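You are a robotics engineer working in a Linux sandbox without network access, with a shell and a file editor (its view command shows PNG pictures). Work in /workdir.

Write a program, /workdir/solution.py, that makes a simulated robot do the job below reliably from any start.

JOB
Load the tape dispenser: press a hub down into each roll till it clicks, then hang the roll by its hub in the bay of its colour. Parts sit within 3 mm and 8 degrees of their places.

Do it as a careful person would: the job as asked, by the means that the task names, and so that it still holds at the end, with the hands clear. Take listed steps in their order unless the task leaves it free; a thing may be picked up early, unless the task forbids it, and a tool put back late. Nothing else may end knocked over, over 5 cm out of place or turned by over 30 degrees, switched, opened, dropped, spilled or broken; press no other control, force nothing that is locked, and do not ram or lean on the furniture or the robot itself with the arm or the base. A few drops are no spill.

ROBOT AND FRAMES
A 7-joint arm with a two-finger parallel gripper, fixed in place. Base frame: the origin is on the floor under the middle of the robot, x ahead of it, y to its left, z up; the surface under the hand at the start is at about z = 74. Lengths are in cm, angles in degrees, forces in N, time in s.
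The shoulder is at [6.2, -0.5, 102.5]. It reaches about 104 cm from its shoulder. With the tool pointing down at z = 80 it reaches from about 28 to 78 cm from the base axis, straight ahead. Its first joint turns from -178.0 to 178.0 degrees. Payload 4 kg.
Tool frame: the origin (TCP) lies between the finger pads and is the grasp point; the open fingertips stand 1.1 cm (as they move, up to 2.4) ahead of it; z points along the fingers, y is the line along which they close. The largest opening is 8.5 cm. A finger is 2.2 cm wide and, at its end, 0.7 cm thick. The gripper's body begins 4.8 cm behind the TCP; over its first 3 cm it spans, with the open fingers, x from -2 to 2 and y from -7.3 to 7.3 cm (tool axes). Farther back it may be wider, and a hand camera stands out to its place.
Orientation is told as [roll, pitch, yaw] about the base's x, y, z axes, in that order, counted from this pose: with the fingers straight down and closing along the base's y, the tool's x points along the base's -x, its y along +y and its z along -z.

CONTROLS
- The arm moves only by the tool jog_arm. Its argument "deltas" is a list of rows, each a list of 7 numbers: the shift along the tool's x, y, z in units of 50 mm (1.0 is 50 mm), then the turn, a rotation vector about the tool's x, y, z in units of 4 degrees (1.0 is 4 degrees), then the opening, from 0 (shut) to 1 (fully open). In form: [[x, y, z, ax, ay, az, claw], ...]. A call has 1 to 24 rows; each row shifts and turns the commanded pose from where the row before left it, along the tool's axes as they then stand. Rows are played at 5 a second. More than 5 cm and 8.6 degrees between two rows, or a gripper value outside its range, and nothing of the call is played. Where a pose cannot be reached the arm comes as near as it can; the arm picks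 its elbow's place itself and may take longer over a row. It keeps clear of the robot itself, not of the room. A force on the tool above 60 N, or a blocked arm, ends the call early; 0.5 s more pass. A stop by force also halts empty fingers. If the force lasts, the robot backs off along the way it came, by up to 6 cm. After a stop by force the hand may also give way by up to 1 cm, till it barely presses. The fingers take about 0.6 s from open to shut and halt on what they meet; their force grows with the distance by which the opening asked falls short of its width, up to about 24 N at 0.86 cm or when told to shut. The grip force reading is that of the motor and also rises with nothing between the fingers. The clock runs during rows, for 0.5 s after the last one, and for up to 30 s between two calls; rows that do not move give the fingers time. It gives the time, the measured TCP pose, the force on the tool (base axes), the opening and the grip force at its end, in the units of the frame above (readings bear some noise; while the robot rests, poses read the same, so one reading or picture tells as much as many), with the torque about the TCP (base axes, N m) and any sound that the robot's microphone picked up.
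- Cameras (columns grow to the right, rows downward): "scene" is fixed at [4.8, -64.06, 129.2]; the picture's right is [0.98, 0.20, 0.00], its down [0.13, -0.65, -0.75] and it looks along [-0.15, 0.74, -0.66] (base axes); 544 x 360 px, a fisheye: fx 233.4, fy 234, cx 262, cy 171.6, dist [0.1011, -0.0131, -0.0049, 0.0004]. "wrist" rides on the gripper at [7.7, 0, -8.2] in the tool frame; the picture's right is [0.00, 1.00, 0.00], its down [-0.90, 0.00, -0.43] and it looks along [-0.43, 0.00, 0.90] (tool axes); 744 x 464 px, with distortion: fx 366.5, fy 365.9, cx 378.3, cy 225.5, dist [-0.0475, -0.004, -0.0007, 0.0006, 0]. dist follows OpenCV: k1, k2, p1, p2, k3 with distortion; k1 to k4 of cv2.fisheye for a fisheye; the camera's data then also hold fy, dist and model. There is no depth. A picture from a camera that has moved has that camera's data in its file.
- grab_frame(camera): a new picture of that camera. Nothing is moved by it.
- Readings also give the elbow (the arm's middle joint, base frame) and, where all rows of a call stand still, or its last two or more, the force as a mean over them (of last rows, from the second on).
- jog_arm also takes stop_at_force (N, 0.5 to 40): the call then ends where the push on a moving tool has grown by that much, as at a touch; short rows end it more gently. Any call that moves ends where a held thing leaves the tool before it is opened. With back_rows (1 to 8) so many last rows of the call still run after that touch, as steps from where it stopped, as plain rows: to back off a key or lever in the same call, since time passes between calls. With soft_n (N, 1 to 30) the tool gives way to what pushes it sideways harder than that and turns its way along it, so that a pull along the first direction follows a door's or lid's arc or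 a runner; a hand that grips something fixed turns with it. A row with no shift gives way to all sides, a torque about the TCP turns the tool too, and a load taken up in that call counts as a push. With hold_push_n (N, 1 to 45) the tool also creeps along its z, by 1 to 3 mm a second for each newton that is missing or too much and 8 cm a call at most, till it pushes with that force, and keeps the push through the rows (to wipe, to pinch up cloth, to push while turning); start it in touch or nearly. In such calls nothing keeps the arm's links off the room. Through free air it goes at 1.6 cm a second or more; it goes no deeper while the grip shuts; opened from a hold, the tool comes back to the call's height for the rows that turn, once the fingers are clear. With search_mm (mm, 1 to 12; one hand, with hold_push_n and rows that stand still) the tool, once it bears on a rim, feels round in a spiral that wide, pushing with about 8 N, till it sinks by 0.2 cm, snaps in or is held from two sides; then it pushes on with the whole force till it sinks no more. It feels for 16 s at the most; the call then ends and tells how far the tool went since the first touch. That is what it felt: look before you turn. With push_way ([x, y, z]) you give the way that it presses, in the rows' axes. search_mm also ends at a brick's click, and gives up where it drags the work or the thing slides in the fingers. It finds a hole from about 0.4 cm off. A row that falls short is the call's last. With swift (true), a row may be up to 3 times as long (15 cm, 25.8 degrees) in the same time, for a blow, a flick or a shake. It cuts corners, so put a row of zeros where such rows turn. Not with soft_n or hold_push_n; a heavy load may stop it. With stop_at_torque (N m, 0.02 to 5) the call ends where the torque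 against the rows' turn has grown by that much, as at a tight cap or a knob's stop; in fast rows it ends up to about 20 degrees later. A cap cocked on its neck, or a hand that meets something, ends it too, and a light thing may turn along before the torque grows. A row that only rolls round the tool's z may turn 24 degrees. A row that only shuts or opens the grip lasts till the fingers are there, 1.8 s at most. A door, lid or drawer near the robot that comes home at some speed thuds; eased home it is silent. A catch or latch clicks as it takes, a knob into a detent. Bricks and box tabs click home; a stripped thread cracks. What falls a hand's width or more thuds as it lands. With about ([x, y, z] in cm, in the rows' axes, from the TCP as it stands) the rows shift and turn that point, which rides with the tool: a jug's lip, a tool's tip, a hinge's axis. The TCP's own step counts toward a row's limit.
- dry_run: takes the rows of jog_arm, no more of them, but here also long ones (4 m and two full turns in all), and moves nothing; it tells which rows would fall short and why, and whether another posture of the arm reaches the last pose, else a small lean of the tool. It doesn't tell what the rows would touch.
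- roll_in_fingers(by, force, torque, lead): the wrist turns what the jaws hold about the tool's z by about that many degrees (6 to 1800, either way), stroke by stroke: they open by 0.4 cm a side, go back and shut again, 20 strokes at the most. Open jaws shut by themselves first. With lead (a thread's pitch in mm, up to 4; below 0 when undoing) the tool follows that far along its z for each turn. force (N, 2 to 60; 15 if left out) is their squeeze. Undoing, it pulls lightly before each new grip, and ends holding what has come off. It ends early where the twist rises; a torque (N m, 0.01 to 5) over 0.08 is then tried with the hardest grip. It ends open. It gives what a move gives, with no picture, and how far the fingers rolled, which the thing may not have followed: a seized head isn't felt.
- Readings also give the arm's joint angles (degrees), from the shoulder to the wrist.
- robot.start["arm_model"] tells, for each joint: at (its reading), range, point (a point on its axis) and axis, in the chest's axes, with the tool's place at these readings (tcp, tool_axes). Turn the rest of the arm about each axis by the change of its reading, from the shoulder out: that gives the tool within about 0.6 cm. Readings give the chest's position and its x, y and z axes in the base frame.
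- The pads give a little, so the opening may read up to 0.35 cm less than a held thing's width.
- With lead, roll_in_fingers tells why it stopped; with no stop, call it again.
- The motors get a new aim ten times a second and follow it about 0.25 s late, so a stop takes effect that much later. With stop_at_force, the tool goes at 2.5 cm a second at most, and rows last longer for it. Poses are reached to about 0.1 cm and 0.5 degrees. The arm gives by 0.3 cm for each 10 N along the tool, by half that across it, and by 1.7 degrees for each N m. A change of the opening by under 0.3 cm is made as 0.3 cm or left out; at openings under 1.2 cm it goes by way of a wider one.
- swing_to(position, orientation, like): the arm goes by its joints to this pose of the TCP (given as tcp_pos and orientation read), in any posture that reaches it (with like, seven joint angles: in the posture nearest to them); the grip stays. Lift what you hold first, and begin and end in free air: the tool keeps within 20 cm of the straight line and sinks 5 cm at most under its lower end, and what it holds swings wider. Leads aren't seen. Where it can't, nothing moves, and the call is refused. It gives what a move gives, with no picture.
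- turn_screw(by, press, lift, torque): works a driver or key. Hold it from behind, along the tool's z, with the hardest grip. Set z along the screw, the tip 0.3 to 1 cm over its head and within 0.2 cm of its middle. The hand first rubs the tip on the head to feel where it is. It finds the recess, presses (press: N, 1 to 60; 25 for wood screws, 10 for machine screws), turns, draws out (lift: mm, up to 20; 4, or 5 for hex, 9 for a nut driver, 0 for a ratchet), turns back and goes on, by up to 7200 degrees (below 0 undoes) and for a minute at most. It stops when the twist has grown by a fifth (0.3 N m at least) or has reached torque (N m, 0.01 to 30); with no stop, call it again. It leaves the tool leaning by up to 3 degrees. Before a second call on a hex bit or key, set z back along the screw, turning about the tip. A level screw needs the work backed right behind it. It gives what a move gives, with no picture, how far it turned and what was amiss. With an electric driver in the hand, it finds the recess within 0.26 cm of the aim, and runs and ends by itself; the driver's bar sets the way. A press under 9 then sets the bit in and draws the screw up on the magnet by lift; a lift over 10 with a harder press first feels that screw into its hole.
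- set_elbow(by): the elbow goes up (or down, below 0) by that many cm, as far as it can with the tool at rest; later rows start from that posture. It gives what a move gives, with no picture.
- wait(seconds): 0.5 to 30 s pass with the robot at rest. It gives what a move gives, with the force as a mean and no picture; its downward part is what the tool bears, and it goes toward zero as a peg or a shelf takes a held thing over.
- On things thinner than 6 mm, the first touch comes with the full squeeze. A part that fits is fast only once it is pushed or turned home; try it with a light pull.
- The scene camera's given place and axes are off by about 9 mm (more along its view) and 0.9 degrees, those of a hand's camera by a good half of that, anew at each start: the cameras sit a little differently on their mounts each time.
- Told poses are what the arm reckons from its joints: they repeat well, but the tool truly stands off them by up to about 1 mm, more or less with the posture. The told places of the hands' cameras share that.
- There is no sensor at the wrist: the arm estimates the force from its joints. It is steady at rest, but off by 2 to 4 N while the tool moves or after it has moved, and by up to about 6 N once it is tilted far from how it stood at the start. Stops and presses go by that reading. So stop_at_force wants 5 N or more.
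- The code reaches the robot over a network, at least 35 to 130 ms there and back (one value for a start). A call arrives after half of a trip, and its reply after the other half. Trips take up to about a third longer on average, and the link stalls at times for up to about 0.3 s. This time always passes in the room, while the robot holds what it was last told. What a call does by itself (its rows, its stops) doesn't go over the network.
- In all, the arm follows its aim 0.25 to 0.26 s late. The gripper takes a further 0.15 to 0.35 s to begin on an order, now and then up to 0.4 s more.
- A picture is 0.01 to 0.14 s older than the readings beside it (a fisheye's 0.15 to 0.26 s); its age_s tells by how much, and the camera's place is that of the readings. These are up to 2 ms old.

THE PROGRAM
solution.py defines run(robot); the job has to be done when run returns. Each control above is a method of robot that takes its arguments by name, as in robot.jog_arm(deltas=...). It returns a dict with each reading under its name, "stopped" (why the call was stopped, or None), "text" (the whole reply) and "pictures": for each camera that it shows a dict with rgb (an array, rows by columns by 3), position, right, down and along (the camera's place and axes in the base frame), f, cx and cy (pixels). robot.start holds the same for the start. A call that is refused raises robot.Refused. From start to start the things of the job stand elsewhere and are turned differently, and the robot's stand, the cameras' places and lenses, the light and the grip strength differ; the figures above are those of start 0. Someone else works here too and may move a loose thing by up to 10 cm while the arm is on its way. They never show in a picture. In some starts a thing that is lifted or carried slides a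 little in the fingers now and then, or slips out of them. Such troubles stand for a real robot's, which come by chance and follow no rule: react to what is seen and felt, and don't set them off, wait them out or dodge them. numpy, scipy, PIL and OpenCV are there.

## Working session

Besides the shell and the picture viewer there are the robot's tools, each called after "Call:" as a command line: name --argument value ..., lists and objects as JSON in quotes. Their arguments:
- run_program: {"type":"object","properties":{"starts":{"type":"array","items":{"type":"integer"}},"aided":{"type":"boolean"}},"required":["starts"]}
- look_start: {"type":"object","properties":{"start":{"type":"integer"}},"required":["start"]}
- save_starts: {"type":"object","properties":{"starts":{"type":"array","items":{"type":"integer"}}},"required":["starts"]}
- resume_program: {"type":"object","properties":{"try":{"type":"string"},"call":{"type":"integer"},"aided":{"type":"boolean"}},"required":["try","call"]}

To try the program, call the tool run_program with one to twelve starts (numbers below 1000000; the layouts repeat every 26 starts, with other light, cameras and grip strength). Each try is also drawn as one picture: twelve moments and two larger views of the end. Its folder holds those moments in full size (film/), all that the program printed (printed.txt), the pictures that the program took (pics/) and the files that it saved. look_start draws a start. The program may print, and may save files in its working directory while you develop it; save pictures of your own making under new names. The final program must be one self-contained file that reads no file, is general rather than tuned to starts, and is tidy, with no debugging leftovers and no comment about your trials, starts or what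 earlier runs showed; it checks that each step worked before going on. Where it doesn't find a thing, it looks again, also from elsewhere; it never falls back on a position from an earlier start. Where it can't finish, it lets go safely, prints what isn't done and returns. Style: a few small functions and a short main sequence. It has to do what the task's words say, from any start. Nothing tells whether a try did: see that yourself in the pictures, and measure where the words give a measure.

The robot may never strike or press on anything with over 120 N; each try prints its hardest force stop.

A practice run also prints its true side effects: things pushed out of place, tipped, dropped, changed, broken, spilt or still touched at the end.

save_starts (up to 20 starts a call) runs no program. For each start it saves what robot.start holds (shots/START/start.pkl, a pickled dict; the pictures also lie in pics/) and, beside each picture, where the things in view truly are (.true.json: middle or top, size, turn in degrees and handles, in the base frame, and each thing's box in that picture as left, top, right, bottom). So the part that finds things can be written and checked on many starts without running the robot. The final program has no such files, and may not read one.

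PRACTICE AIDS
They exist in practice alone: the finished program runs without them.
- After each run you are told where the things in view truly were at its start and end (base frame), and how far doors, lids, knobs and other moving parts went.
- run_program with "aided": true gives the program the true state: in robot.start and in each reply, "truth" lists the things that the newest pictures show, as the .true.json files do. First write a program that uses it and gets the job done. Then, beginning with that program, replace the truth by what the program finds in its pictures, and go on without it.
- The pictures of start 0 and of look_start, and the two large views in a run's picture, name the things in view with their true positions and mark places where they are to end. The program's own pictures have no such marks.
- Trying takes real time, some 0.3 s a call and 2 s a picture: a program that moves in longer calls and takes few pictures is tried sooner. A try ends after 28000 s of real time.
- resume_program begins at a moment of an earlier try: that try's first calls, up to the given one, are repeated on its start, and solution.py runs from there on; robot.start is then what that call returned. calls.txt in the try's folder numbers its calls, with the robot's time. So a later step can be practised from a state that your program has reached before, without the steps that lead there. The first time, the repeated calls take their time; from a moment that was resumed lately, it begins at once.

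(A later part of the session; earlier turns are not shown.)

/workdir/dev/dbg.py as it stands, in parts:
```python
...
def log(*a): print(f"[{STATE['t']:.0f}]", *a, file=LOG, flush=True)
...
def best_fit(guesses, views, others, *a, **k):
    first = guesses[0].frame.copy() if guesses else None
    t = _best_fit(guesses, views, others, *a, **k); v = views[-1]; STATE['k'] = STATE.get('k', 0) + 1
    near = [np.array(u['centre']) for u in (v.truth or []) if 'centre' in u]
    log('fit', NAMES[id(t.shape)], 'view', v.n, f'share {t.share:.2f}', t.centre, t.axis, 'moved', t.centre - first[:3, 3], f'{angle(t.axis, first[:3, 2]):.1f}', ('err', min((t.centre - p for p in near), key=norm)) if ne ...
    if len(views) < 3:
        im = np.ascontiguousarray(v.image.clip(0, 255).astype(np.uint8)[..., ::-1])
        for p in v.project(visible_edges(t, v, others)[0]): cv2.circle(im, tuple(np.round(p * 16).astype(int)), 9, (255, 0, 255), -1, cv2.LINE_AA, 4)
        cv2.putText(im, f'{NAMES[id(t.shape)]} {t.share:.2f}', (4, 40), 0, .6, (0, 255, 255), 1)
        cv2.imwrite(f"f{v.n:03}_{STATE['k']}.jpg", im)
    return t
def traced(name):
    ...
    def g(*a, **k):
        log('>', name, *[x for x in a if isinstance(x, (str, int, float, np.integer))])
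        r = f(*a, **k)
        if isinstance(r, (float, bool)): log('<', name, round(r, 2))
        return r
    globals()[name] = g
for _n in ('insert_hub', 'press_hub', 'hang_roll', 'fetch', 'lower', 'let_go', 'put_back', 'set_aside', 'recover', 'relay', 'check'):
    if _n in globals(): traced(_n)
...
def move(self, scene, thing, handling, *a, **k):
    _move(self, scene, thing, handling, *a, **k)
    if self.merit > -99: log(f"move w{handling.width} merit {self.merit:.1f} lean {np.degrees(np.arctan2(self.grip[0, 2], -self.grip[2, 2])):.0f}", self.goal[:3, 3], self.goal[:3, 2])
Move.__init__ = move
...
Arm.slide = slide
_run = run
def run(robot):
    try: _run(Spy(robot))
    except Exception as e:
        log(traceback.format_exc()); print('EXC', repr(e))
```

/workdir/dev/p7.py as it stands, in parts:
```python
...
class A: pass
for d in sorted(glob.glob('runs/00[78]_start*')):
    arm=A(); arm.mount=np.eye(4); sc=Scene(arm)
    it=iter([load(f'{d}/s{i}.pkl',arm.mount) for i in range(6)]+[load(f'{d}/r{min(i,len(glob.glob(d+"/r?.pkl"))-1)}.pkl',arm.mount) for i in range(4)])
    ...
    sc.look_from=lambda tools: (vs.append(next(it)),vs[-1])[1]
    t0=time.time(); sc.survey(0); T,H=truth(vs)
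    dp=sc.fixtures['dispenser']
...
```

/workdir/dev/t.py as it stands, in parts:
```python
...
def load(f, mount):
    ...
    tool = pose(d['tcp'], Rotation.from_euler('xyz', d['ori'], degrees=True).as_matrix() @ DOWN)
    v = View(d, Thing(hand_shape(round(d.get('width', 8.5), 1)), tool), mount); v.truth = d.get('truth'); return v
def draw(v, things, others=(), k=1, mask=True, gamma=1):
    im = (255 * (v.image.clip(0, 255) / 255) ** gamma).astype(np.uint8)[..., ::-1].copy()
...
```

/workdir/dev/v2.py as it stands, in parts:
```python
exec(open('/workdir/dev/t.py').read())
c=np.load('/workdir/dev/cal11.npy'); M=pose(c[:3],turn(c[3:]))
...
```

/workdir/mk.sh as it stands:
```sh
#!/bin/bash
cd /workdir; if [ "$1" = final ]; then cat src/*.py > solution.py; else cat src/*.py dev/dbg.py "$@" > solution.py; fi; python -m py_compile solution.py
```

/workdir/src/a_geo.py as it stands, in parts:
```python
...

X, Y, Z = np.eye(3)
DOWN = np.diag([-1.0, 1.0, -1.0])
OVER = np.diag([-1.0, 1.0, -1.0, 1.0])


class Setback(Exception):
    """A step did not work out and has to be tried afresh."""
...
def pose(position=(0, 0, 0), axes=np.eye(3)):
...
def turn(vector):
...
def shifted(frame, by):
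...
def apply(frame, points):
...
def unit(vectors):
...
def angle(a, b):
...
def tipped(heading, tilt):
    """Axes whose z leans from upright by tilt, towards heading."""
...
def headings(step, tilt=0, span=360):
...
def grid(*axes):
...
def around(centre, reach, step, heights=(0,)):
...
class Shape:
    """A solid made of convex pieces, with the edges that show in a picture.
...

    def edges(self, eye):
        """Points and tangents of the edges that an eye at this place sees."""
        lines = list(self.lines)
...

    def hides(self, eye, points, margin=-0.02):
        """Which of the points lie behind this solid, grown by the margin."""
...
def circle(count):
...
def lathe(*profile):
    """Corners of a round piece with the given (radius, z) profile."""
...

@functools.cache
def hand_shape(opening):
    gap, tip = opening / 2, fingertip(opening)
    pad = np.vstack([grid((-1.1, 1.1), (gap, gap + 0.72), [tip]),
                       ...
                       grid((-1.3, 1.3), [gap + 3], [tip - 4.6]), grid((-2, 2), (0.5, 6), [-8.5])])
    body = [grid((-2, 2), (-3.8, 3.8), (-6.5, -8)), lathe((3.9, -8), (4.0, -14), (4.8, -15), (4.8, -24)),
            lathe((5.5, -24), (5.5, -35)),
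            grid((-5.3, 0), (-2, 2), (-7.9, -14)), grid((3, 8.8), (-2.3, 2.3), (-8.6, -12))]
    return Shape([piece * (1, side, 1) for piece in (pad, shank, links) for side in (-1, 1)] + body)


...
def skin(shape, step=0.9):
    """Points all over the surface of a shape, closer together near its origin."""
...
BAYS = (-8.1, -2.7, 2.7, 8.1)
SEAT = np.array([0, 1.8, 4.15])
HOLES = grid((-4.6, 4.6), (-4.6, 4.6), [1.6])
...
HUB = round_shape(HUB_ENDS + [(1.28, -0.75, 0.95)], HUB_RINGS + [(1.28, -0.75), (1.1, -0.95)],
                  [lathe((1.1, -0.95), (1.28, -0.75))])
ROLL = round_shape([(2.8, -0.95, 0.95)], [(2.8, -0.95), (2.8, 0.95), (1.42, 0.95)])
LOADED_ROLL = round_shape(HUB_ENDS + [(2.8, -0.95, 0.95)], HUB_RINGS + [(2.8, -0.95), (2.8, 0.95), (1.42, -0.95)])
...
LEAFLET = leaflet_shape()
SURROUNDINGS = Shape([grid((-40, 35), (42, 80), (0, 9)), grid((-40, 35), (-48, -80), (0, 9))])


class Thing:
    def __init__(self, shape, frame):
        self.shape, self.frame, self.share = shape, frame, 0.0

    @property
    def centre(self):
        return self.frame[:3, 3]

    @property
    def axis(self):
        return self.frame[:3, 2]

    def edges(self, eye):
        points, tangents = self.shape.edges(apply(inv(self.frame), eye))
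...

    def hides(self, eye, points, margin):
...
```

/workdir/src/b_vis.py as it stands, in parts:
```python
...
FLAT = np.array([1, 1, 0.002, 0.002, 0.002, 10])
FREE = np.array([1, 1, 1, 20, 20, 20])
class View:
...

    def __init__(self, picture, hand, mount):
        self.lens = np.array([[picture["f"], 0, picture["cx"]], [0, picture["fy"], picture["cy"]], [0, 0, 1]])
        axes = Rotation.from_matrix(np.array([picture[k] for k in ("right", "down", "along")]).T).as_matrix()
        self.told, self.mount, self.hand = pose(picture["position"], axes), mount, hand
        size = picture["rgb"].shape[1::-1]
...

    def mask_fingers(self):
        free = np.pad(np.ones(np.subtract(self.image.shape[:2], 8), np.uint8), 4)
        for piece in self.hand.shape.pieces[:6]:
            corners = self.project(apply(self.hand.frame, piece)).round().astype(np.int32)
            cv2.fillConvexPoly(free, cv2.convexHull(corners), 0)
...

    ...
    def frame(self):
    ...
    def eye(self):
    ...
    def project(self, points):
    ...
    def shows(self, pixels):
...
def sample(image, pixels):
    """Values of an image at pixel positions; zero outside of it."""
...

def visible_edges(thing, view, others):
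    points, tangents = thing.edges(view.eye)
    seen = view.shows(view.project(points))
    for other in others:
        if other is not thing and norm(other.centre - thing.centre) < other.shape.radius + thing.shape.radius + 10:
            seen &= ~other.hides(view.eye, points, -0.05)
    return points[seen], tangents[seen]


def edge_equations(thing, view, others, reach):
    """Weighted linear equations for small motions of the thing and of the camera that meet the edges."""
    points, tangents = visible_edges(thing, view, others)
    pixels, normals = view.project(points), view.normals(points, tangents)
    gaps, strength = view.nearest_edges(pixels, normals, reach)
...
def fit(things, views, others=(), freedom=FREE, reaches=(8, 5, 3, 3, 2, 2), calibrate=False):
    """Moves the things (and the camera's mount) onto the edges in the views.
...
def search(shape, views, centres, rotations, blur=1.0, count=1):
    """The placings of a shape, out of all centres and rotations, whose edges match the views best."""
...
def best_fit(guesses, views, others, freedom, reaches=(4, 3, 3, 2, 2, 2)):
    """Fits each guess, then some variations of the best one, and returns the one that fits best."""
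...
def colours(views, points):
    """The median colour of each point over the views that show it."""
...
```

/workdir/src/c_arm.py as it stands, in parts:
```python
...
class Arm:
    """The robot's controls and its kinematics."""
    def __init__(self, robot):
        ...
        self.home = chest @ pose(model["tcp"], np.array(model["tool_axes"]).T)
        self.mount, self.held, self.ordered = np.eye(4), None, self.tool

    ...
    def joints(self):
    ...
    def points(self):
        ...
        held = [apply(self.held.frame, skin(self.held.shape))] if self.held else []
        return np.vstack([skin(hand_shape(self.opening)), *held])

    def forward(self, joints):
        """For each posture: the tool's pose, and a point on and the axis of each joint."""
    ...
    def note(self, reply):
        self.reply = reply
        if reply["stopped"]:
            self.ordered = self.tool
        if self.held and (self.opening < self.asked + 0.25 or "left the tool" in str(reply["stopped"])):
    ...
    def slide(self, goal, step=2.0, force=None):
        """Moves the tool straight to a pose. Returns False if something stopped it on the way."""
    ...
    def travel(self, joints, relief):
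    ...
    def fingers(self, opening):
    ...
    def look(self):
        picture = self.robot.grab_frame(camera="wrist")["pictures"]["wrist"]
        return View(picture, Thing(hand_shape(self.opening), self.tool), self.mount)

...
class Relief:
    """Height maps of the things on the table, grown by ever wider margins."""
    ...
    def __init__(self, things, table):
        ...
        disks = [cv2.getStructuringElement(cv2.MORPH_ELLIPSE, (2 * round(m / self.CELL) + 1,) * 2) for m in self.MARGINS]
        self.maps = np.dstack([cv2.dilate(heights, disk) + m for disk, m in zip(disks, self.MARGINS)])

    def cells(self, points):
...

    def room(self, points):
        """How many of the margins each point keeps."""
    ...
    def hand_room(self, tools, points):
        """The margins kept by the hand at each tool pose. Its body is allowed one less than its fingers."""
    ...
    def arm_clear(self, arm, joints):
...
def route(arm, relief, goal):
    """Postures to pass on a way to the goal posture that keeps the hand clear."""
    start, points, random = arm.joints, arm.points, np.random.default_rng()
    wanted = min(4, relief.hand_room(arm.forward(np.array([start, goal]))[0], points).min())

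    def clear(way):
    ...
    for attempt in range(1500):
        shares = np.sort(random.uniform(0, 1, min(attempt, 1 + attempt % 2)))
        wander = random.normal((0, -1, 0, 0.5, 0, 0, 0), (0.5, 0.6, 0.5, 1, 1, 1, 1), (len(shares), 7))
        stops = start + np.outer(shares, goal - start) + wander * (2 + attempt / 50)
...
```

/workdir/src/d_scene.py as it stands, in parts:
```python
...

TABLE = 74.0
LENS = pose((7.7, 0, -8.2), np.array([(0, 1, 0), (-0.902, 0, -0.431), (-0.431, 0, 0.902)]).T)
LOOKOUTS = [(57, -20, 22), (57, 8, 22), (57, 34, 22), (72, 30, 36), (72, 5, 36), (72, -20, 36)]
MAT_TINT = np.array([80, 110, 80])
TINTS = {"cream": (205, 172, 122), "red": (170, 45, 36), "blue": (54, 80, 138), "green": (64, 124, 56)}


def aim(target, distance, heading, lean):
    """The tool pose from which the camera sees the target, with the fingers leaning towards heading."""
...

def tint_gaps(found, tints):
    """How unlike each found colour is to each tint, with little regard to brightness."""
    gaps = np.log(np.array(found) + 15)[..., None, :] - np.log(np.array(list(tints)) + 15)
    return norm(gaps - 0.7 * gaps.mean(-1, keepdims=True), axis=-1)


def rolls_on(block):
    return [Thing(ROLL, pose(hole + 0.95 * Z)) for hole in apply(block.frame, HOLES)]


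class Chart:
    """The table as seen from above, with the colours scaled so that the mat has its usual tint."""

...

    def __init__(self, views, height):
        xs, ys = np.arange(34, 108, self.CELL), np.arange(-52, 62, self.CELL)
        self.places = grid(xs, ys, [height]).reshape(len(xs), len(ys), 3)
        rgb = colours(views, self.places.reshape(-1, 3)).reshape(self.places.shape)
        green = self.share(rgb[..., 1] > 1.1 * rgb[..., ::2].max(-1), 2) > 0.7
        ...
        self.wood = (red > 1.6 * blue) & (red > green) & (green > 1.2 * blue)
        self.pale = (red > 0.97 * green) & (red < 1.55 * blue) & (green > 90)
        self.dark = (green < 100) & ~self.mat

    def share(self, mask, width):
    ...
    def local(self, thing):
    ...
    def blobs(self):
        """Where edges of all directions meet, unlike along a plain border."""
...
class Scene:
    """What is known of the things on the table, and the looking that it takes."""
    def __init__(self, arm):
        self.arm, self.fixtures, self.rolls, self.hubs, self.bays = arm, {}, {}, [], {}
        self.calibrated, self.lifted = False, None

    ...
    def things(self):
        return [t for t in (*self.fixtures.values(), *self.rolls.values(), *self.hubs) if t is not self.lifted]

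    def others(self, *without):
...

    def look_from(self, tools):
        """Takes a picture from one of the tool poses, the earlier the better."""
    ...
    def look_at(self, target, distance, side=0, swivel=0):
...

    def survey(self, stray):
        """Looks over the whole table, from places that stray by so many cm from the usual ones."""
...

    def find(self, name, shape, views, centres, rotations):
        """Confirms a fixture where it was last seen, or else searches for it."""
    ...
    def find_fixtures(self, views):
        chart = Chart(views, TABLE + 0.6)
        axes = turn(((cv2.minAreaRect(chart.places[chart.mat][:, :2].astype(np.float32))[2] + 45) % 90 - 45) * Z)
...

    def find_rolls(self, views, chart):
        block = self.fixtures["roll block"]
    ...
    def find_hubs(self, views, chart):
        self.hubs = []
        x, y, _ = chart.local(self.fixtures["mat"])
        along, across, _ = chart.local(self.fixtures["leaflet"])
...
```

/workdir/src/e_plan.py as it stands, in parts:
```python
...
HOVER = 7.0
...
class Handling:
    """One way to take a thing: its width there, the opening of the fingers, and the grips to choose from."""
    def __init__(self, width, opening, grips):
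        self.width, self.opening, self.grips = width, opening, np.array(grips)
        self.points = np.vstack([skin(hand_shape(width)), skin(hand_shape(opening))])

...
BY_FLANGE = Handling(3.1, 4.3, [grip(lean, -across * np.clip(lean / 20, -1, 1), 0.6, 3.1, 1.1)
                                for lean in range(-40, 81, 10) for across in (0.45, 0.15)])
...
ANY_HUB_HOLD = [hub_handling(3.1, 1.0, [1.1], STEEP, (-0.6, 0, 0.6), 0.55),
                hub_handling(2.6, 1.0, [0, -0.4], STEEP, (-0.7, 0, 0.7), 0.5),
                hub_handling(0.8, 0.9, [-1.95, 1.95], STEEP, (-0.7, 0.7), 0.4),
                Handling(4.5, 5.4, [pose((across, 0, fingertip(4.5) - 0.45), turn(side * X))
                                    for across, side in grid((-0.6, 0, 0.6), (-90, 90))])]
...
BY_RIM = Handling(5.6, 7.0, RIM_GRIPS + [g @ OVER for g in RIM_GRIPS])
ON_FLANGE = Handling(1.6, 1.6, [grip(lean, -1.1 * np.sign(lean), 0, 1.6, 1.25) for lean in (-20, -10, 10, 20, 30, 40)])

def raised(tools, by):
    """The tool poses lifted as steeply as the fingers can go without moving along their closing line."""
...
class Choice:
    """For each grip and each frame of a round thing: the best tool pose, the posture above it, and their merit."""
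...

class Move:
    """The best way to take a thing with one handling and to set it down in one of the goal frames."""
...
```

```bash
cd /workdir; cp -r src src_v1; python - <<'EOF'
import re
def sub(f, a, b, n=1):
    s = open(f).read(); assert s.count(a) >= 1, (f, a); open(f, 'w').write(s.replace(a, b))
g = 'src/a_geo.py'
sub(g, '''@functools.cache
def hand_shape(opening):
    gap''', '''@functools.cache
def finger_shape(opening):
    gap''')
sub(g, '''    body = [grid((-2, 2), (-3.8, 3.8), (-6.5, -8)), lathe((3.9, -8), (4.0, -14), (4.8, -15), (4.8, -24)),
            lathe((5.5, -24), (5.5, -35)),
            grid((-5.3, 0), (-2, 2), (-7.9, -14)), grid((3, 8.8), (-2.3, 2.3), (-8.6, -12))]
    return Shape([piece * (1, side, 1) for piece in (pad, shank, links) for side in (-1, 1)] + body)
''', '''    return Shape([piece * (1, side, 1) for piece in (pad, shank, links) for side in (-1, 1)])


def hand_points(*openings):
    """The surface of the whole hand, with the fingers at each of these openings."""
    return np.vstack([skin(WRIST), *(skin(finger_shape(round(opening, 1))) for opening in openings)])
''')
sub(g, '''SURROUNDINGS = Shape(''', '''WRIST = Shape([grid((-2, 2), (-3.8, 3.8), (-6.5, -8)), lathe((3.9, -8), (4.0, -14), (4.8, -15), (4.8, -24)),
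               lathe((5.5, -24), (5.5, -35)), grid((-5.3, 0), (-2, 2), (-7.9, -14)), grid((3, 8.8), (-2.3, 2.3), (-8.6, -12))])
SURROUNDINGS = Shape(''')
sub(g, "[(2.8, -0.95), (2.8, 0.95), (1.42, 0.95)])", "[(2.8, -0.95), (2.8, 0.95), (1.42, -0.95), (1.42, 0.95)])")
sub(g, '''class Thing:
    def __init__(self, shape, frame):
        self.shape, self.frame, self.share = shape, frame, 0.0
''', '''class Thing:
    """A shape at a pose. share tells how well it matched the pictures, and present if it is known to be there."""

    def __init__(self, shape, frame):
        self.shape, self.frame, self.share, self.present = shape, frame, 0.0, True
''')
sub(g, '''    def edges(self, eye):
        points, tangents = self.shape.edges(apply(inv''', '''    @property
    def level(self):
        return abs(self.axis[2]) > 0.98

    def sits_in(self, frames, within=0.6):
        return any(norm(self.centre - frame[:3, 3]) < within and angle(self.axis, frame[:3, 2]) < 8 for frame in frames)

    def edges(self, eye):
        points, tangents = self.shape.edges(apply(inv''')
v = 'src/b_vis.py'
sub(v, "def __init__(self, picture, hand, mount):", "def __init__(self, picture, fingers, mount):")
sub(v, 'self.told, self.mount, self.hand = pose(picture["position"], axes), mount, hand', 'self.told, self.mount, self.fingers = pose(picture["position"], axes), mount, fingers')
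sub(v, "self.hand.shape.pieces[:6]", "self.fingers.shape.pieces")
sub(v, "apply(self.hand.frame, piece)", "apply(self.fingers.frame, piece)")
sub(v, '''def visible_edges(thing, view, others):
    points, tangents = thing.edges(view.eye)
    seen = view.shows(view.project(points))
    for other in others:
        if other is not thing and norm(other.centre - thing.centre) < other.shape.radius + thing.shape.radius + 10:
            seen &= ~other.hides(view.eye, points, -0.05)
    return points[seen], tangents[seen]
''', '''def visible(points, thing, view, others):
    """Which of a thing's points are in the view and not behind one of the others."""
    seen = view.shows(view.project(points))
    for other in others:
        if other is not thing and norm(other.centre - thing.centre) < other.shape.radius + thing.shape.radius + 10:
            seen &= ~other.hides(view.eye, points, -0.05)
    return seen
''')
sub(v, '''    points, tangents = visible_edges(thing, view, others)
''', '''    points, tangents = thing.edges(view.eye)
    seen = visible(points, thing, view, others)
    points, tangents = points[seen], tangents[seen]
''')
open(v, 'a').write('''

def tint(part, views, others):
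    """The median colour of what the views show of a round part."""
    points = apply(part.frame, skin(part.shape, 0.5) * (0.8, 0.8, 1))
    found = [sample(view.image, view.project(points))[visible(points, part, view, others)] for view in views]
    return np.median(np.vstack([np.zeros(3), *found]), 0)
''')
a = 'src/c_arm.py'
sub(a, "self.mount, self.held, self.ordered = np.eye(4), None, self.tool", "self.mount, self.held, self.ordered, self.clicked = np.eye(4), None, self.tool, False")
sub(a, "return np.vstack([skin(hand_shape(self.opening)), *held])", "return np.vstack([hand_points(self.opening), *held])")
sub(a, '''        self.reply = reply
        if reply["stopped"]:''', '''        self.reply = reply
        self.clicked |= any(sound in str(reply.get("heard")) for sound in ("snap", "click"))
        if reply["stopped"]:''')
sub(a, "Thing(hand_shape(self.opening), self.tool)", "Thing(finger_shape(self.opening), self.tool)")
sub(a, '''        self.maps = np.dstack([cv2.dilate(heights, disk) + m for disk, m in zip(disks, self.MARGINS)])
''', '''        self.heights, self.maps = heights, np.dstack([cv2.dilate(heights, disk) + m for disk, m in zip(disks, self.MARGINS)])
''')
sub(a, '''    def room(self, points):''', '''    def ground(self, points):
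        """The points moved up or down onto the surface."""
        cells = self.cells(points)
        return points * (1, 1, 0) + self.heights[cells[..., 0], cells[..., 1], None] * Z

    def room(self, points):''')
sub(a, '''    wanted = min(4, relief.hand_room(arm.forward(np.array([start, goal]))[0], points).min())
''', '''    ends = arm.forward(np.array([start, goal]))[0]
    wanted, floor = min(4, relief.hand_room(ends, points).min()), min(TABLE + 8, apply(ends, points)[..., 2].min() - 0.5)
''')
sub(a, '''        return (relief.hand_room(tools, points) >= wanted).all() and relief.arm_clear(arm, joints).all() \\
            and norm(tools[:, :2, 3], axis=1).min() > 35
''', '''        return (norm(tools[:, :2, 3], axis=1).min() > 35 and apply(tools, points)[..., 2].min() > floor
                and relief.hand_room(tools, points).min() >= wanted and relief.arm_clear(arm, joints).all())
''')
sub(g, "X, Y, Z = np.eye(3)\n", "TABLE = 74.0\nX, Y, Z = np.eye(3)\n")

d = 'src/d_scene.py'
s = open(d).read()
s = s.replace("TABLE = 74.0\n", "")
s = s.replace('''"green": (64, 124, 56)}
''', '''"green": (64, 124, 56)}
RESTING_TILTS = {HUB: (81, 139), ROLL: (0, 90), LOADED_ROLL: (28, 90, 152)}
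''')
s = s.replace('''def tint_gaps(found, tints):
    """How unlike each found colour is to each tint, with little regard to brightness."""
    gaps = np.log(np.array(found) + 15)[..., None, :] - np.log(np.array(list(tints)) + 15)
    return norm(gaps - 0.7 * gaps.mean(-1, keepdims=True), axis=-1)


def rolls_on(block):
    return [Thing(ROLL, pose(hole + 0.95 * Z)) for hole in apply(block.frame, HOLES)]
''', '''def tint_gaps(found):
    """How unlike each found colour is to each of the rolls' tints, with little regard to brightness."""
    gaps = np.log(np.array(found) + 15)[..., None, :] - np.log(np.array(list(TINTS.values())) + 15)
    return norm(gaps - 0.7 * gaps.mean(-1, keepdims=True), axis=-1)


def by_colour(items, found):
    """Gives each of the colours' names to one of the items, by the colours found on them."""
    return {name: items[i] for name, i in zip(TINTS, linear_sum_assignment(tint_gaps(found).T)[1])}


def is_pale(rgb):
    red, green, blue = np.moveaxis(rgb, -1, 0)
    return (red > 0.97 * green) & (red < 1.55 * blue) & (green > 90)


def rolls_on(block):
    return [Thing(ROLL, pose(hole + 0.95 * Z)) for hole in apply(block.frame, HOLES)]


def lying(shape, views, places, count):
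    """The likeliest poses of a part that has come to rest on one of the places."""
    places, guesses = (places[:, None] + grid((-0.1, 0.1), (-0.1, 0.1), [0])).reshape(-1, 3), []
    for tilt in RESTING_TILTS[shape]:
        lowest = (np.vstack(shape.pieces) @ tipped(0, tilt)[2]).min()
        guesses += search(shape, views, places - lowest * Z, headings(10 if tilt else 360, tilt), count=count)
    return guesses
''')
s = s.replace('''    """The table as seen from above, with the colours scaled so that the mat has its usual tint."""''',
 '''    """The table as seen from above, at a height over the known things. Colours are scaled to the mat's tint."""''')
s = s.replace('''    def __init__(self, views, height):
        xs, ys = np.arange(34, 108, self.CELL), np.arange(-52, 62, self.CELL)
        self.places = grid(xs, ys, [height]).reshape(len(xs), len(ys), 3)
''', '''    def __init__(self, views, things, height):
        xs, ys = np.arange(34, 108, self.CELL), np.arange(-52, 62, self.CELL)
        self.ground = Relief(things, TABLE).ground(grid(xs, ys, [0]).reshape(len(xs), len(ys), 3))
        self.places = self.ground + height * Z
''')
s = s.replace("        self.pale = (red > 0.97 * green) & (red < 1.55 * blue) & (green > 90)\n", "")
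s = s.replace("self.calibrated, self.lifted = False, None", "self.calibrated, self.lifted, self.stray = False, None, 0")
s = s.replace("*self.hubs) if t is not self.lifted]", "*self.hubs) if t.present]")
s = s.replace('''    def look_from(self, tools):''', '''    def holes(self):
        """The frames of a roll that lies on a hole of the block, either way up."""
        return [roll.frame @ side for roll in rolls_on(self.fixtures["roll block"]) for side in (np.eye(4), OVER)]

    def seats(self, name):
        """The frames of a roll that hangs in the bay of this colour, either way round."""
        return [self.fixtures["dispenser"].frame @ pose(SEAT + self.bays[name] * X, tipped(way, 90)) for way in (0, 180)]

    def undone(self):
        """The colours of the rolls that do not yet hang by their hubs in their bays."""
        return [name for name in TINTS if not (name in self.rolls and self.rolls[name].present
                                               and self.rolls[name].shape is LOADED_ROLL and self.rolls[name].sits_in(self.seats(name)))]

    def look_from(self, tools):''')
i, j = s.index("    def survey("), s.index("    def find(self")
s = s[:i] + '''    def survey(self):
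        """Looks over the whole table and finds all things afresh."""
        self.arm.fingers(8.5)
        places = np.array(LOOKOUTS) + RANDOM.uniform(-self.stray, self.stray, (len(LOOKOUTS), 3))
        views = [self.look_from([aim(np.array([x, y, TABLE]), 41, 0, lean + more) for more in (0, 8)]) for x, y, lean in places]
        self.find_fixtures(views)
        self.hubs = []
        self.find_rolls(views, Chart(views, self.fixtures.values(), 1.8))
        if any(roll.shape is ROLL for roll in self.rolls.values()):
            self.find_hubs(views, Chart(views, self.things, 1.3))

''' + s[j:]
s = s.replace("chart = Chart(views, TABLE + 0.6)", "chart = Chart(views, [], 0.6)")
s = s[:s.index("    def find_rolls(")] + '''    def sort_colours(self, views, chart):
        """Tells which roll on the block and which bay has which colour."""
        rolls = [best_fit(search(ROLL, views, around(roll.centre, 1, 0.2), [np.eye(3)]) + [roll], views, [], FLAT)
                 for roll in rolls_on(self.fixtures["roll block"])]
        self.rolls = by_colour(rolls, [tint(roll, views, rolls) * chart.balance for roll in rolls])
        strips = [apply(self.fixtures["dispenser"].frame, grid((x - 0.4, x, x + 0.4), np.arange(-2, 5.1, 0.5), [0.82])) for x in BAYS]
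        self.bays = by_colour(BAYS, [np.median(colours(views, strip), 0) * chart.balance for strip in strips])

    def within_reach(self, chart):
        """The part of the chart that is on the table and not behind the leaflet."""
        x, y, _ = chart.local(self.fixtures["mat"])
        along, across, _ = chart.local(self.fixtures["leaflet"])
        return (abs(y) < 47) & (x > -38) & (x < 22) & ((along < -0.5) | (abs(across) > 22))

    def sift(self, guesses, views, chart, least):
        """Fits the guesses, and yields those that fit so well, the best first, each with its colour."""
        for guess in guesses:
            fit([guess], views, self.things, FLAT if guess.level else FREE * 0.3, (4, 3, 2, 2))
        for guess in sorted(guesses, key=lambda guess: -guess.share):
            taken = [part for part in self.things if part.shape in (HUB, LOADED_ROLL, guess.shape)]
            if guess.share > least and all(norm(guess.centre - part.centre) > 2.4 for part in taken):
                yield guess, tint(guess, views, self.things) * chart.balance

    def find_rolls(self, views, chart):
        """Looks for each roll where it was last seen, then in the holes and bays, then wherever its colour shows."""
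        if not self.rolls:
            self.sort_colours(views, chart)
        sockets = self.holes() + [seat for name in TINTS for seat in self.seats(name)]
        for roll in self.rolls.values():
            roll.present = False
        for widely, (i, roll) in itertools.product((False, True), enumerate(self.rolls.values())):
            if roll.present:
                continue
            guesses = [Thing(roll.shape, frame) for frame in (sockets if widely else [roll.frame])]
            if widely:
                likely = self.within_reach(chart) & (chart.share(tint_gaps(chart.rgb)[..., i] < 0.3, 2.4) > 0.3)
                guesses += lying(roll.shape, views, chart.ground[likely], 8)
            for found, colour in self.sift(guesses, views, chart, 0.5):
                if tint_gaps(colour).argmin() == i:
                    roll.frame, roll.share, roll.present = found.frame, found.share, True
                    break

    def find_hubs(self, views, chart):
        likely = self.within_reach(chart) & chart.blobs() & (chart.share(is_pale(chart.rgb), 1.2) > 0.7)
        sockets = [*apply(self.fixtures["hub block"].frame, grid((-3.3, 3.3), (-3.3, 3.3), [2.65])),
                   *(roll.centre + 0.15 * Z for roll in self.things if roll.shape is ROLL)]
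        guesses = lying(HUB, views, chart.ground[likely], 30) + [Thing(HUB, pose(socket)) for socket in sockets]
        for hub, colour in self.sift(guesses, views, chart, 0.36):
            if is_pale(colour):
                self.hubs.append(hub)

    def examine(self, part):
        """Looks closely at a part that lies askew, from three sides, to learn just how it lies and if it is there."""
        self.arm.fingers(8.5)
        views = [self.look_at(part.centre, 20, side) for side in (-8, 0, 8)]
        rotations = [axes for tilt in range(9, 180, 18) for axes in headings(12, tilt)]
        guesses = search(part.shape, views, around(part.centre, 1.2, 0.15, (-0.4, 0, 0.4)), rotations, blur=1.2, count=8)
        found = best_fit(guesses + [Thing(part.shape, part.frame)], views, self.others(part), FREE)
        part.frame, part.share, part.present = found.frame, found.share, found.share > 0.42

    def confirm(self, thing, view, others=(), freedom=FLAT):
        """Corrects a thing's pose by one more picture, or finds that it has been moved."""
        found = best_fit([Thing(thing.shape, thing.frame)], [view], [*others, *self.others(thing)], freedom, (6, 4, 3, 2, 2))
        if found.share < np.clip(0.65 * thing.share, 0.3, 0.5):
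            raise Setback("a thing is not where it should be")
        thing.frame = found.frame
'''
open(d, 'w').write(s)
sub(g, "OVER = np.diag([-1.0, 1.0, -1.0, 1.0])\n", "OVER = np.diag([-1.0, 1.0, -1.0, 1.0])\nRANDOM = np.random.default_rng(0)\n")
sub(a, "start, points, random = arm.joints, arm.points, np.random.default_rng()", "start, points = arm.joints, arm.points")
sub(a, "np.sort(random.uniform", "np.sort(RANDOM.uniform"); sub(a, "wander = random.normal", "wander = RANDOM.normal")

e = 'src/e_plan.py'
s = open(e).read()
s = s.replace("np.vstack([skin(hand_shape(width)), skin(hand_shape(opening))])", "hand_points(width, opening)")
s = s.replace("ON_FLANGE = ", "ANY_HOLD = {HUB: ANY_HUB_HOLD, ROLL: [BY_RIM], LOADED_ROLL: [BY_RIM]}\nON_FLANGE = ")
s = s[:s.index("class Move:")] + '''class Goals:
    """Frames in which a part may be set down, and how welcome each is.

    They ride on the target, if there is one. The part may go in deeper by sink, as far as the fingers allow.
    """

    def __init__(self, target, frames, bonus=0, sink=0):
        self.target, self.frames, self.bonus, self.sink = target, np.array(frames), bonus, sink
        self.origin = target and target.frame

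    def now(self, i):
        return self.target.frame @ inv(self.origin) @ self.frames[i] if self.target else self.frames[i]


class Move:
    """The best way to take a part with one handling, so that it can be set down in one of the goals."""

    def __init__(self, scene, part, handling, goals):
        self.part, self.handling, self.goals, self.merit = part, handling, goals, -np.inf
        relief = scene.relief(part)
        picks = Choice(scene.arm, relief, [part.frame], handling.grips, handling.points)
        best = [i for i in np.argsort(-picks.merit[:, 0])[:12] if np.isfinite(picks.merit[i, 0])]
        if best and len(goals.frames):
            places = Choice(scene.arm, relief, goals.frames, handling.grips[best], handling.points)
            merit = (picks.merit[best] + places.merit + goals.bonus).max(1) + RANDOM.normal(0, 0.1 * scene.stray, len(best))
            i = best[merit.argmax()]
            self.merit, self.grip, self.tool, self.joints = merit.max(), handling.grips[i], picks.tool[i, 0], picks.joints[i, 0]


def best_move(moves):
    return max(moves, key=lambda move: move.merit)


def bores(roll):
    """Where a hub goes into a roll. Far rolls come first, while the hand still has room beside them."""
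    return Goals(roll, [pose(roll.centre + 1.5 * Z)], norm(roll.centre[:2]) / 15 - 5, sink=1.3)


def free_holes(scene, roll):
    relief = scene.relief(roll)
    frames = [shifted(hole, 0.1 * Z) for hole in scene.holes() if relief.room(hole[:3, 3] + 2 * circle(8)).min() > 1]
    return Goals(scene.fixtures["roll block"], frames, -2.0)


def resting_places(scene, part):
    """Where a part can be set down on the way, so that it is handy for taking it up again."""
    if part.shape is not HUB:
        return free_holes(scene, part)
    relief = scene.relief(part)
    spots = apply(scene.fixtures["mat"].frame, grid(np.arange(-22, 0, 3), np.arange(-24, 25, 3), [0.6]))
    spots = spots[relief.room(spots + 4.2 * Z) >= 6]
    spots = spots[np.argsort(norm(spots[:, :2] - (58, 0), axis=1))[:24:2]]
    frames = [pose(spot + 1.45 * Z, tipped(heading, 81)) for spot in spots for heading in range(90, 271, 45)]
    return Goals(None, frames, Choice(scene.arm, relief, frames, BY_FLANGE.grips[-5:-4], BY_FLANGE.points).merit[0] - 3.5)
'''
open(e, 'w').write(s)
EOF
cat > src/f_job.py <<'EOF'


# ---------------------------------------------------------------- taking and setting down

def lower(arm, tool, force=8):
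    """Comes down to a tool pose, feeling for the last part of the way. Returns by how much it fell short."""
    if arm.slide(raised(tool, 3.2), 0.5, 12):
        arm.slide(tool, 0.15, force)
    return arm.tool[2, 3] - tool[2, 3]


def take(scene, move):
    arm, part, handling = scene.arm, move.part, move.handling
    arm.fingers(handling.opening)
    arm.travel(move.joints, scene.relief())
    before = part.frame
    scene.confirm(part, arm.look())
    if lower(arm, part.frame @ inv(before) @ move.tool) > 0.3:
        raise Setback("the fingers met something")
    arm.fingers(max(handling.width - 1.1, 0))
    if abs(arm.opening - handling.width + 0.1) > 0.35:
        arm.fingers(handling.opening)
        raise Setback("the fingers did not close on the part")
    arm.held, scene.lifted, part.present = Thing(part.shape, move.grip), part, False
    if not arm.slide(shifted(arm.ordered, HOVER * Z), 0.8):
        raise Setback("the part could not be lifted")


def locate_held(scene, view):
    """Measures how the held part sits in the fingers, and returns it as it stands in the room."""
    arm = scene.arm
    held = Thing(arm.held.shape, arm.tool @ arm.held.frame)
    slides = np.arange(-1.2, 1.3, 0.15)
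    centres = held.centre + grid(slides, [0], slides) @ arm.tool[:3, :3].T
    rotations = [turn(by * arm.tool[:3, 1]) @ held.frame[:3, :3] for by in range(-48, 49, 8)]
    guesses = [Thing(held.shape, held.frame), *search(held.shape, [view], centres, rotations, blur=2, count=3)]
    found = best_fit(guesses, [view], [view.fingers, *scene.things], FREE, (10, 6, 4, 3, 2, 2))
    if found.share < 0.4:
        return held
    arm.held.frame = inv(arm.tool) @ found.frame
    return found


def aligned(arm, goal):
    """The tool pose nearest to the present one that brings the held part to the goal, in any spin about its axis."""
    axis = (arm.tool @ arm.held.frame)[:3, 2]
    axes = turn(unit(np.cross(axis, goal[:3, 2])) * angle(axis, goal[:3, 2])) @ arm.tool[:3, :3]
    return pose(goal[:3, 3] - axes @ arm.held.frame[:3, 3], axes)


def lower_held(scene, goal, sink, points):
    """Lowers the held part into the goal, looking at it on the way. Returns whether it got there."""
    arm, relief = scene.arm, scene.relief()
    for height, step, force in ((3.0, 0.5, 12), (0, 0.15, 8)):
        tools = np.array([shifted(aligned(arm, goal), -deeper * Z) for deeper in np.arange(0, sink + 0.05, 0.1)])
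        tool = shifted(tools[(relief.hand_room(tools[1:], points) >= 2).sum()], height * Z)
        meant = tool @ arm.held.frame
        arm.slide(tool, step, force)
        found = locate_held(scene, arm.look())
    return found.sits_in([meant], 0.35)


def deliver(scene, goals):
    """Brings the held part into one of the goals and lets go of it there."""
    arm, part = scene.arm, scene.lifted
    for _ in range(3):
        hold = Handling(arm.opening, arm.opening + 1.2, [arm.held.frame])
        choice = Choice(arm, scene.relief(), goals.frames, hold.grips, hold.points)
        merit = choice.merit[0] + goals.bonus + RANDOM.normal(0, 0.1 * scene.stray, len(goals.frames))
        if merit.max() == -np.inf:
            break
        arm.travel(choice.joints[0, merit.argmax()], scene.relief())
        view = arm.look()
        held = locate_held(scene, view)
        if goals.target:
            scene.confirm(goals.target, view, [held])
        goal = goals.now(merit.argmax())
        if angle(held.axis, goal[:3, 2]) < 10 and lower_held(scene, goal, goals.sink, hold.points):
            part.frame, part.present, arm.held = shifted(goal, -goals.sink * Z), True, None
            arm.fingers(hold.opening)
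            return back_off(scene)
        back_off(scene)
    raise Setback("the part could not be set down")


def back_off(scene):
    """Lifts the hand, if it is down among the things."""
    arm = scene.arm
    if scene.relief().hand_room(arm.tool, arm.points) < 6:
        arm.slide(shifted(arm.ordered, HOVER * Z) if arm.held else raised(arm.ordered, HOVER), 1.0)


def transfer(scene, part, handling, aims):
    """Moves a part to one of its aims, or first lays it down handier. Returns False if it cannot be taken."""
    if not part.level:
        scene.examine(part)
    if not part.present:
        return False
    move = best_move(Move(scene, part, handling, goals) for goals in aims)
    if move.merit < 2.5 and part not in scene.laid_down:
        goals = resting_places(scene, part)
        move = best_move([move, *(Move(scene, part, other, goals) for other in ANY_HOLD[part.shape])])
        scene.laid_down.append(part)
    if move.merit == -np.inf:
        return False
    take(scene, move)
    deliver(scene, move.goals)
    return True


# ---------------------------------------------------------------- the job

def press_home(scene, hub, roll):
    """Presses on the flange of a hub that stands in a roll, with a fingertip on each side of its pin."""
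    arm, before = scene.arm, pose(roll.centre)
    choice = Choice(arm, scene.relief(roll, hub), [before], ON_FLANGE.grips, ON_FLANGE.points)
    best = np.unravel_index(choice.merit.argmax(), choice.merit.shape)
    if choice.merit[best] == -np.inf:
        raise Setback("there is no room to press a hub")
    arm.fingers(ON_FLANGE.opening)
    arm.travel(choice.joints[best], scene.relief())
    view = arm.look()
    scene.confirm(roll, view)
    scene.confirm(hub, view, freedom=FREE)
    if not hub.sits_in([pose(roll.centre)]):
        raise Setback("a hub does not stand straight in its roll")
    tool, arm.clicked = pose(roll.centre) @ inv(before) @ choice.tool[best], False
    for force in (34, 40, 40):
        if lower(arm, tool, 6) > 0.7:
            raise Setback("the fingers met something")
        arm.slide(shifted(tool, -1.8 * Z), 0.08, force)
        arm.slide(raised(tool, HOVER), 1.0)
        if arm.clicked:
            break
    scene.confirm(hub, arm.look(), freedom=FREE)
    if not hub.sits_in([pose(roll.centre)], 0.6 if arm.clicked else 0.2):
        raise Setback("a hub did not click home")
    roll.shape, roll.frame, hub.present = LOADED_ROLL, pose(roll.centre), False


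def hang(scene, name):
    roll = scene.rolls[name]
    if not transfer(scene, roll, BY_RIM, [Goals(scene.fixtures["dispenser"], scene.seats(name), (1, 0))]):
        return False
    scene.confirm(roll, scene.arm.look(), freedom=FREE)
    return True


def next_step(scene):
    """Does the first step that is due and can be done. Returns False if there is none."""
    hubs, bare, loaded = ([part for part in scene.things if part.shape is shape] for shape in (HUB, ROLL, LOADED_ROLL))
    ready = [roll for roll in bare if roll.sits_in(scene.holes(), 0.5)]
    for hub, roll in itertools.product(hubs, ready):
        if hub.sits_in([pose(roll.centre)]):
            press_home(scene, hub, roll)
            return True
    due = sorted((name for name in scene.undone() if scene.rolls[name] in loaded), key=lambda name: norm(scene.rolls[name].centre))
    return (any(transfer(scene, roll, BY_RIM, [free_holes(scene, roll)]) for roll in bare if roll not in ready)
            or any(transfer(scene, hub, BY_FLANGE, map(bores, ready)) for hub in hubs if ready)
            or any(hang(scene, name) for name in due))


def give_up_held(arm):
    """Sets what is still held down on whatever is under it."""
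    tool, arm.held = arm.ordered, None
    arm.slide(shifted(tool, (TABLE + 3 - tool[2, 3]) * Z), 0.3, 8)
    arm.fingers(min(arm.opening + 1.2, 8.5))
    arm.slide(tool, 1.0)


def run(robot):
    scene = Scene(Arm(robot))
    for attempt in range(14):
        scene.stray = min(attempt, 4)
        try:
            back_off(scene)
            if scene.arm.held:
                deliver(scene, resting_places(scene, scene.lifted))
            scene.survey()
            if not scene.undone():
                return print("All four rolls hang in their bays.")
            while next_step(scene):
                pass
        except Setback as setback:
            print(f"Looking again: {setback}.")
    back_off(scene)
    if scene.arm.held:
        give_up_held(scene.arm)
    print("Not done: these rolls do not hang in their bays:", ", ".join(scene.undone()))
EOF
python - <<'EOF'
def sub(f, a, b, n=1):
    s = open(f).read(); assert s.count(a) >= 1, (f, a); open(f, 'w').write(s.replace(a, b))
d='/workdir/src/d_scene.py'
sub(d, "self.calibrated, self.lifted, self.stray = False, None, 0", "self.calibrated, self.lifted, self.laid_down, self.stray = False, None, [], 0")
sub(d, "        self.hubs = []\n        self.find_rolls", "        self.hubs, self.laid_down = [], []\n        self.find_rolls")
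t='/workdir/dev/t.py'
sub(t, "hand_shape", "finger_shape")
sub(t, "def draw(", "def visible_edges(t, v, others):\n    p, q = t.edges(v.eye); s = visible(p, t, v, others); return p[s], q[s]\ndef draw(")
p='/workdir/dev/p7.py'
sub(p, "arm.mount=np.eye(4);", "arm.mount=np.eye(4); arm.fingers=lambda w: 0;")
sub(p, "sc.survey(0)", "sc.survey()")
sub(p, "for d in sorted(glob.glob('runs/00[78]_start*')):", "for d in sorted(glob.glob('runs/00[78]_start*'))[int(sys.argv[1])::2]:")
EOF
(OMP_NUM_THREADS=1 python dev/p7.py 0 > /tmp/a.txt 2>&1 &  OMP_NUM_THREADS=1 python dev/p7.py 1 > /tmp/b.txt 2>&1; wait); cat /tmp/a.txt /tmp/b.txt | grep -v "roll block" | cut -c1-220; grep "roll block" /tmp/a.txt | cut -c1-12
```

```text
    [-8.1, -2.7, 2.7, 8.1] [0.06, 0.1, 0.05, 0.08] [(0.84, 0.2), (0.8, 0.2), (0.65, 0.2), (0.6, 0.0)]
    [-8.1, -2.7, 2.7, 8.1] [0.05, 0.08, 0.07, 0.08] [(0.83, 0.2), (0.76, 0.1), (0.65, 0.2), (0.59, 0.2)]
    [-8.1, -2.7, 2.7, 8.1] [0.2, 0.1, 0.15, 0.19] [(0.78, 0.4), (0.7, 0.3), (0.56, 0.2), (0.51, 0.3), (0.38, 18.8)]
    [-8.1, -2.7, 2.7, 8.1] [0.07, 0.06, 0.12, 0.06] [(0.74, 0.2), (0.64, 0.1), (0.58, 0.3), (0.44, 0.2)]
    [-8.1, -2.7, 2.7, 8.1] [0.07, 0.06, 0.06, 0.06] [(0.82, 0.2), (0.81, 0.1), (0.8, 0.2), (0.74, 0.2)]
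    [-8.1, -2.7, 2.7, 8.1] [0.05, 0.06, 0.05, 0.07] [(0.74, 0.1), (0.68, 0.1), (0.67, 0.1), (0.6, 0.1)]
    [-8.1, -2.7, 2.7, 8.1] [0.06, 0.06, 0.07, 0.08] [(0.83, 0.2), (0.77, 0.1), (0.64, 0.0), (0.6, 0.2)]
    [-8.1, -2.7, 2.7, 8.1] [0.06, 0.08, 0.08, 0.07] [(0.86, 0.2), (0.81, 0.2), (0.73, 0.2), (0.44, 0.2)]
    [-8.1, -2.7, 2.7, 8.1] [0.12, 0.09, 0.16, 0.14] [(0.78, 0.1), (0.78, 0.2), (0.73, 0.2), (0.51, 0.4)]
    [-8.1, -2.7, 2.7, 8.1] [0.1, 0.06, 0.11, 0.11] [(0.78, 0.2), (0.78, 0.2), (0.67, 0.2), (0.48, 0.2)]
    [-8.1, -2.7, 2.7, 8.1] [0.08, 0.07, 0.06, 0.09] [(0.84, 0.2), (0.81, 0.2), (0.76, 0.2), (0.73, 0.2)]
    [-8.1, -2.7, 2.7, 8.1] [0.06, 0.07, 0.08, 0.08] [(0.8, 0.2), (0.79, 0.1), (0.73, 0.1), (0.6, 0.1)]
    [-8.1, -2.7, 2.7, 8.1] [0.06, 0.1, 0.1, 0.05] [(0.82, 0.2), (0.74, 0.2), (0.62, 0.1), (0.49, 0.2)]
rt3 22.5 {'r
105 21.8 {'r
109 23.5 {'r
114 23.1 {'r
120 22.6 {'r
125 19.2 {'r
129 23.9 {'r
```

```bash
cd /workdir; python - <<'EOF'
def sub(f, a, b, n=1):
    s = open(f).read(); assert s.count(a) >= 1, (f, a); open(f, 'w').write(s.replace(a, b))
d='dev/dbg.py'
sub(d, "for p in v.project(visible_edges(t, v, others)[0]):", "pts = t.edges(v.eye)[0]\n        for p in v.project(pts[visible(pts, t, v, others)]):")
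sub(d, "if len(views) < 3:", "if len(views) < 4:")
sub(d, "('insert_hub', 'press_hub', 'hang_roll', 'fetch', 'lower', 'let_go', 'put_back', 'set_aside', 'recover', 'relay', 'check')", "('press_home', 'hang', 'take', 'lower', 'deliver', 'transfer', 'lower_held', 'back_off', 'give_up_held')")
sub(d, "isinstance(r, (float, bool))", "isinstance(r, (float, bool, np.bool_))")
sub(d, """:.0f}", self.goal[:3, 3], self.goal[:3, 2])""", """:.0f}", self.goals.frames[0][:3, 3])""")
sub(d, "_run = run\n", '''_survey = Scene.survey
def survey(self):
    log('> survey'); _survey(self)
    log('survey', {k: (t.centre[:2].round(1).tolist(), round(t.share, 2)) for k, t in self.fixtures.items()})
    log('survey', {k: (t.centre.round(1).tolist(), int(angle(t.axis, Z)), round(t.share, 2), t.present) for k, t in self.rolls.items()})
    log('survey', [(t.centre.round(1).tolist(), int(angle(t.axis, Z)), round(t.share, 2)) for t in self.hubs])
Scene.survey = survey
_run = run
''')
sub(d, "log(traceback.format_exc()); print('EXC', repr(e))", "log(traceback.format_exc()); print('EXC', repr(e))\n    log('END', time.process_time())")
EOF
./mk.sh
```

```text
(no output)
```

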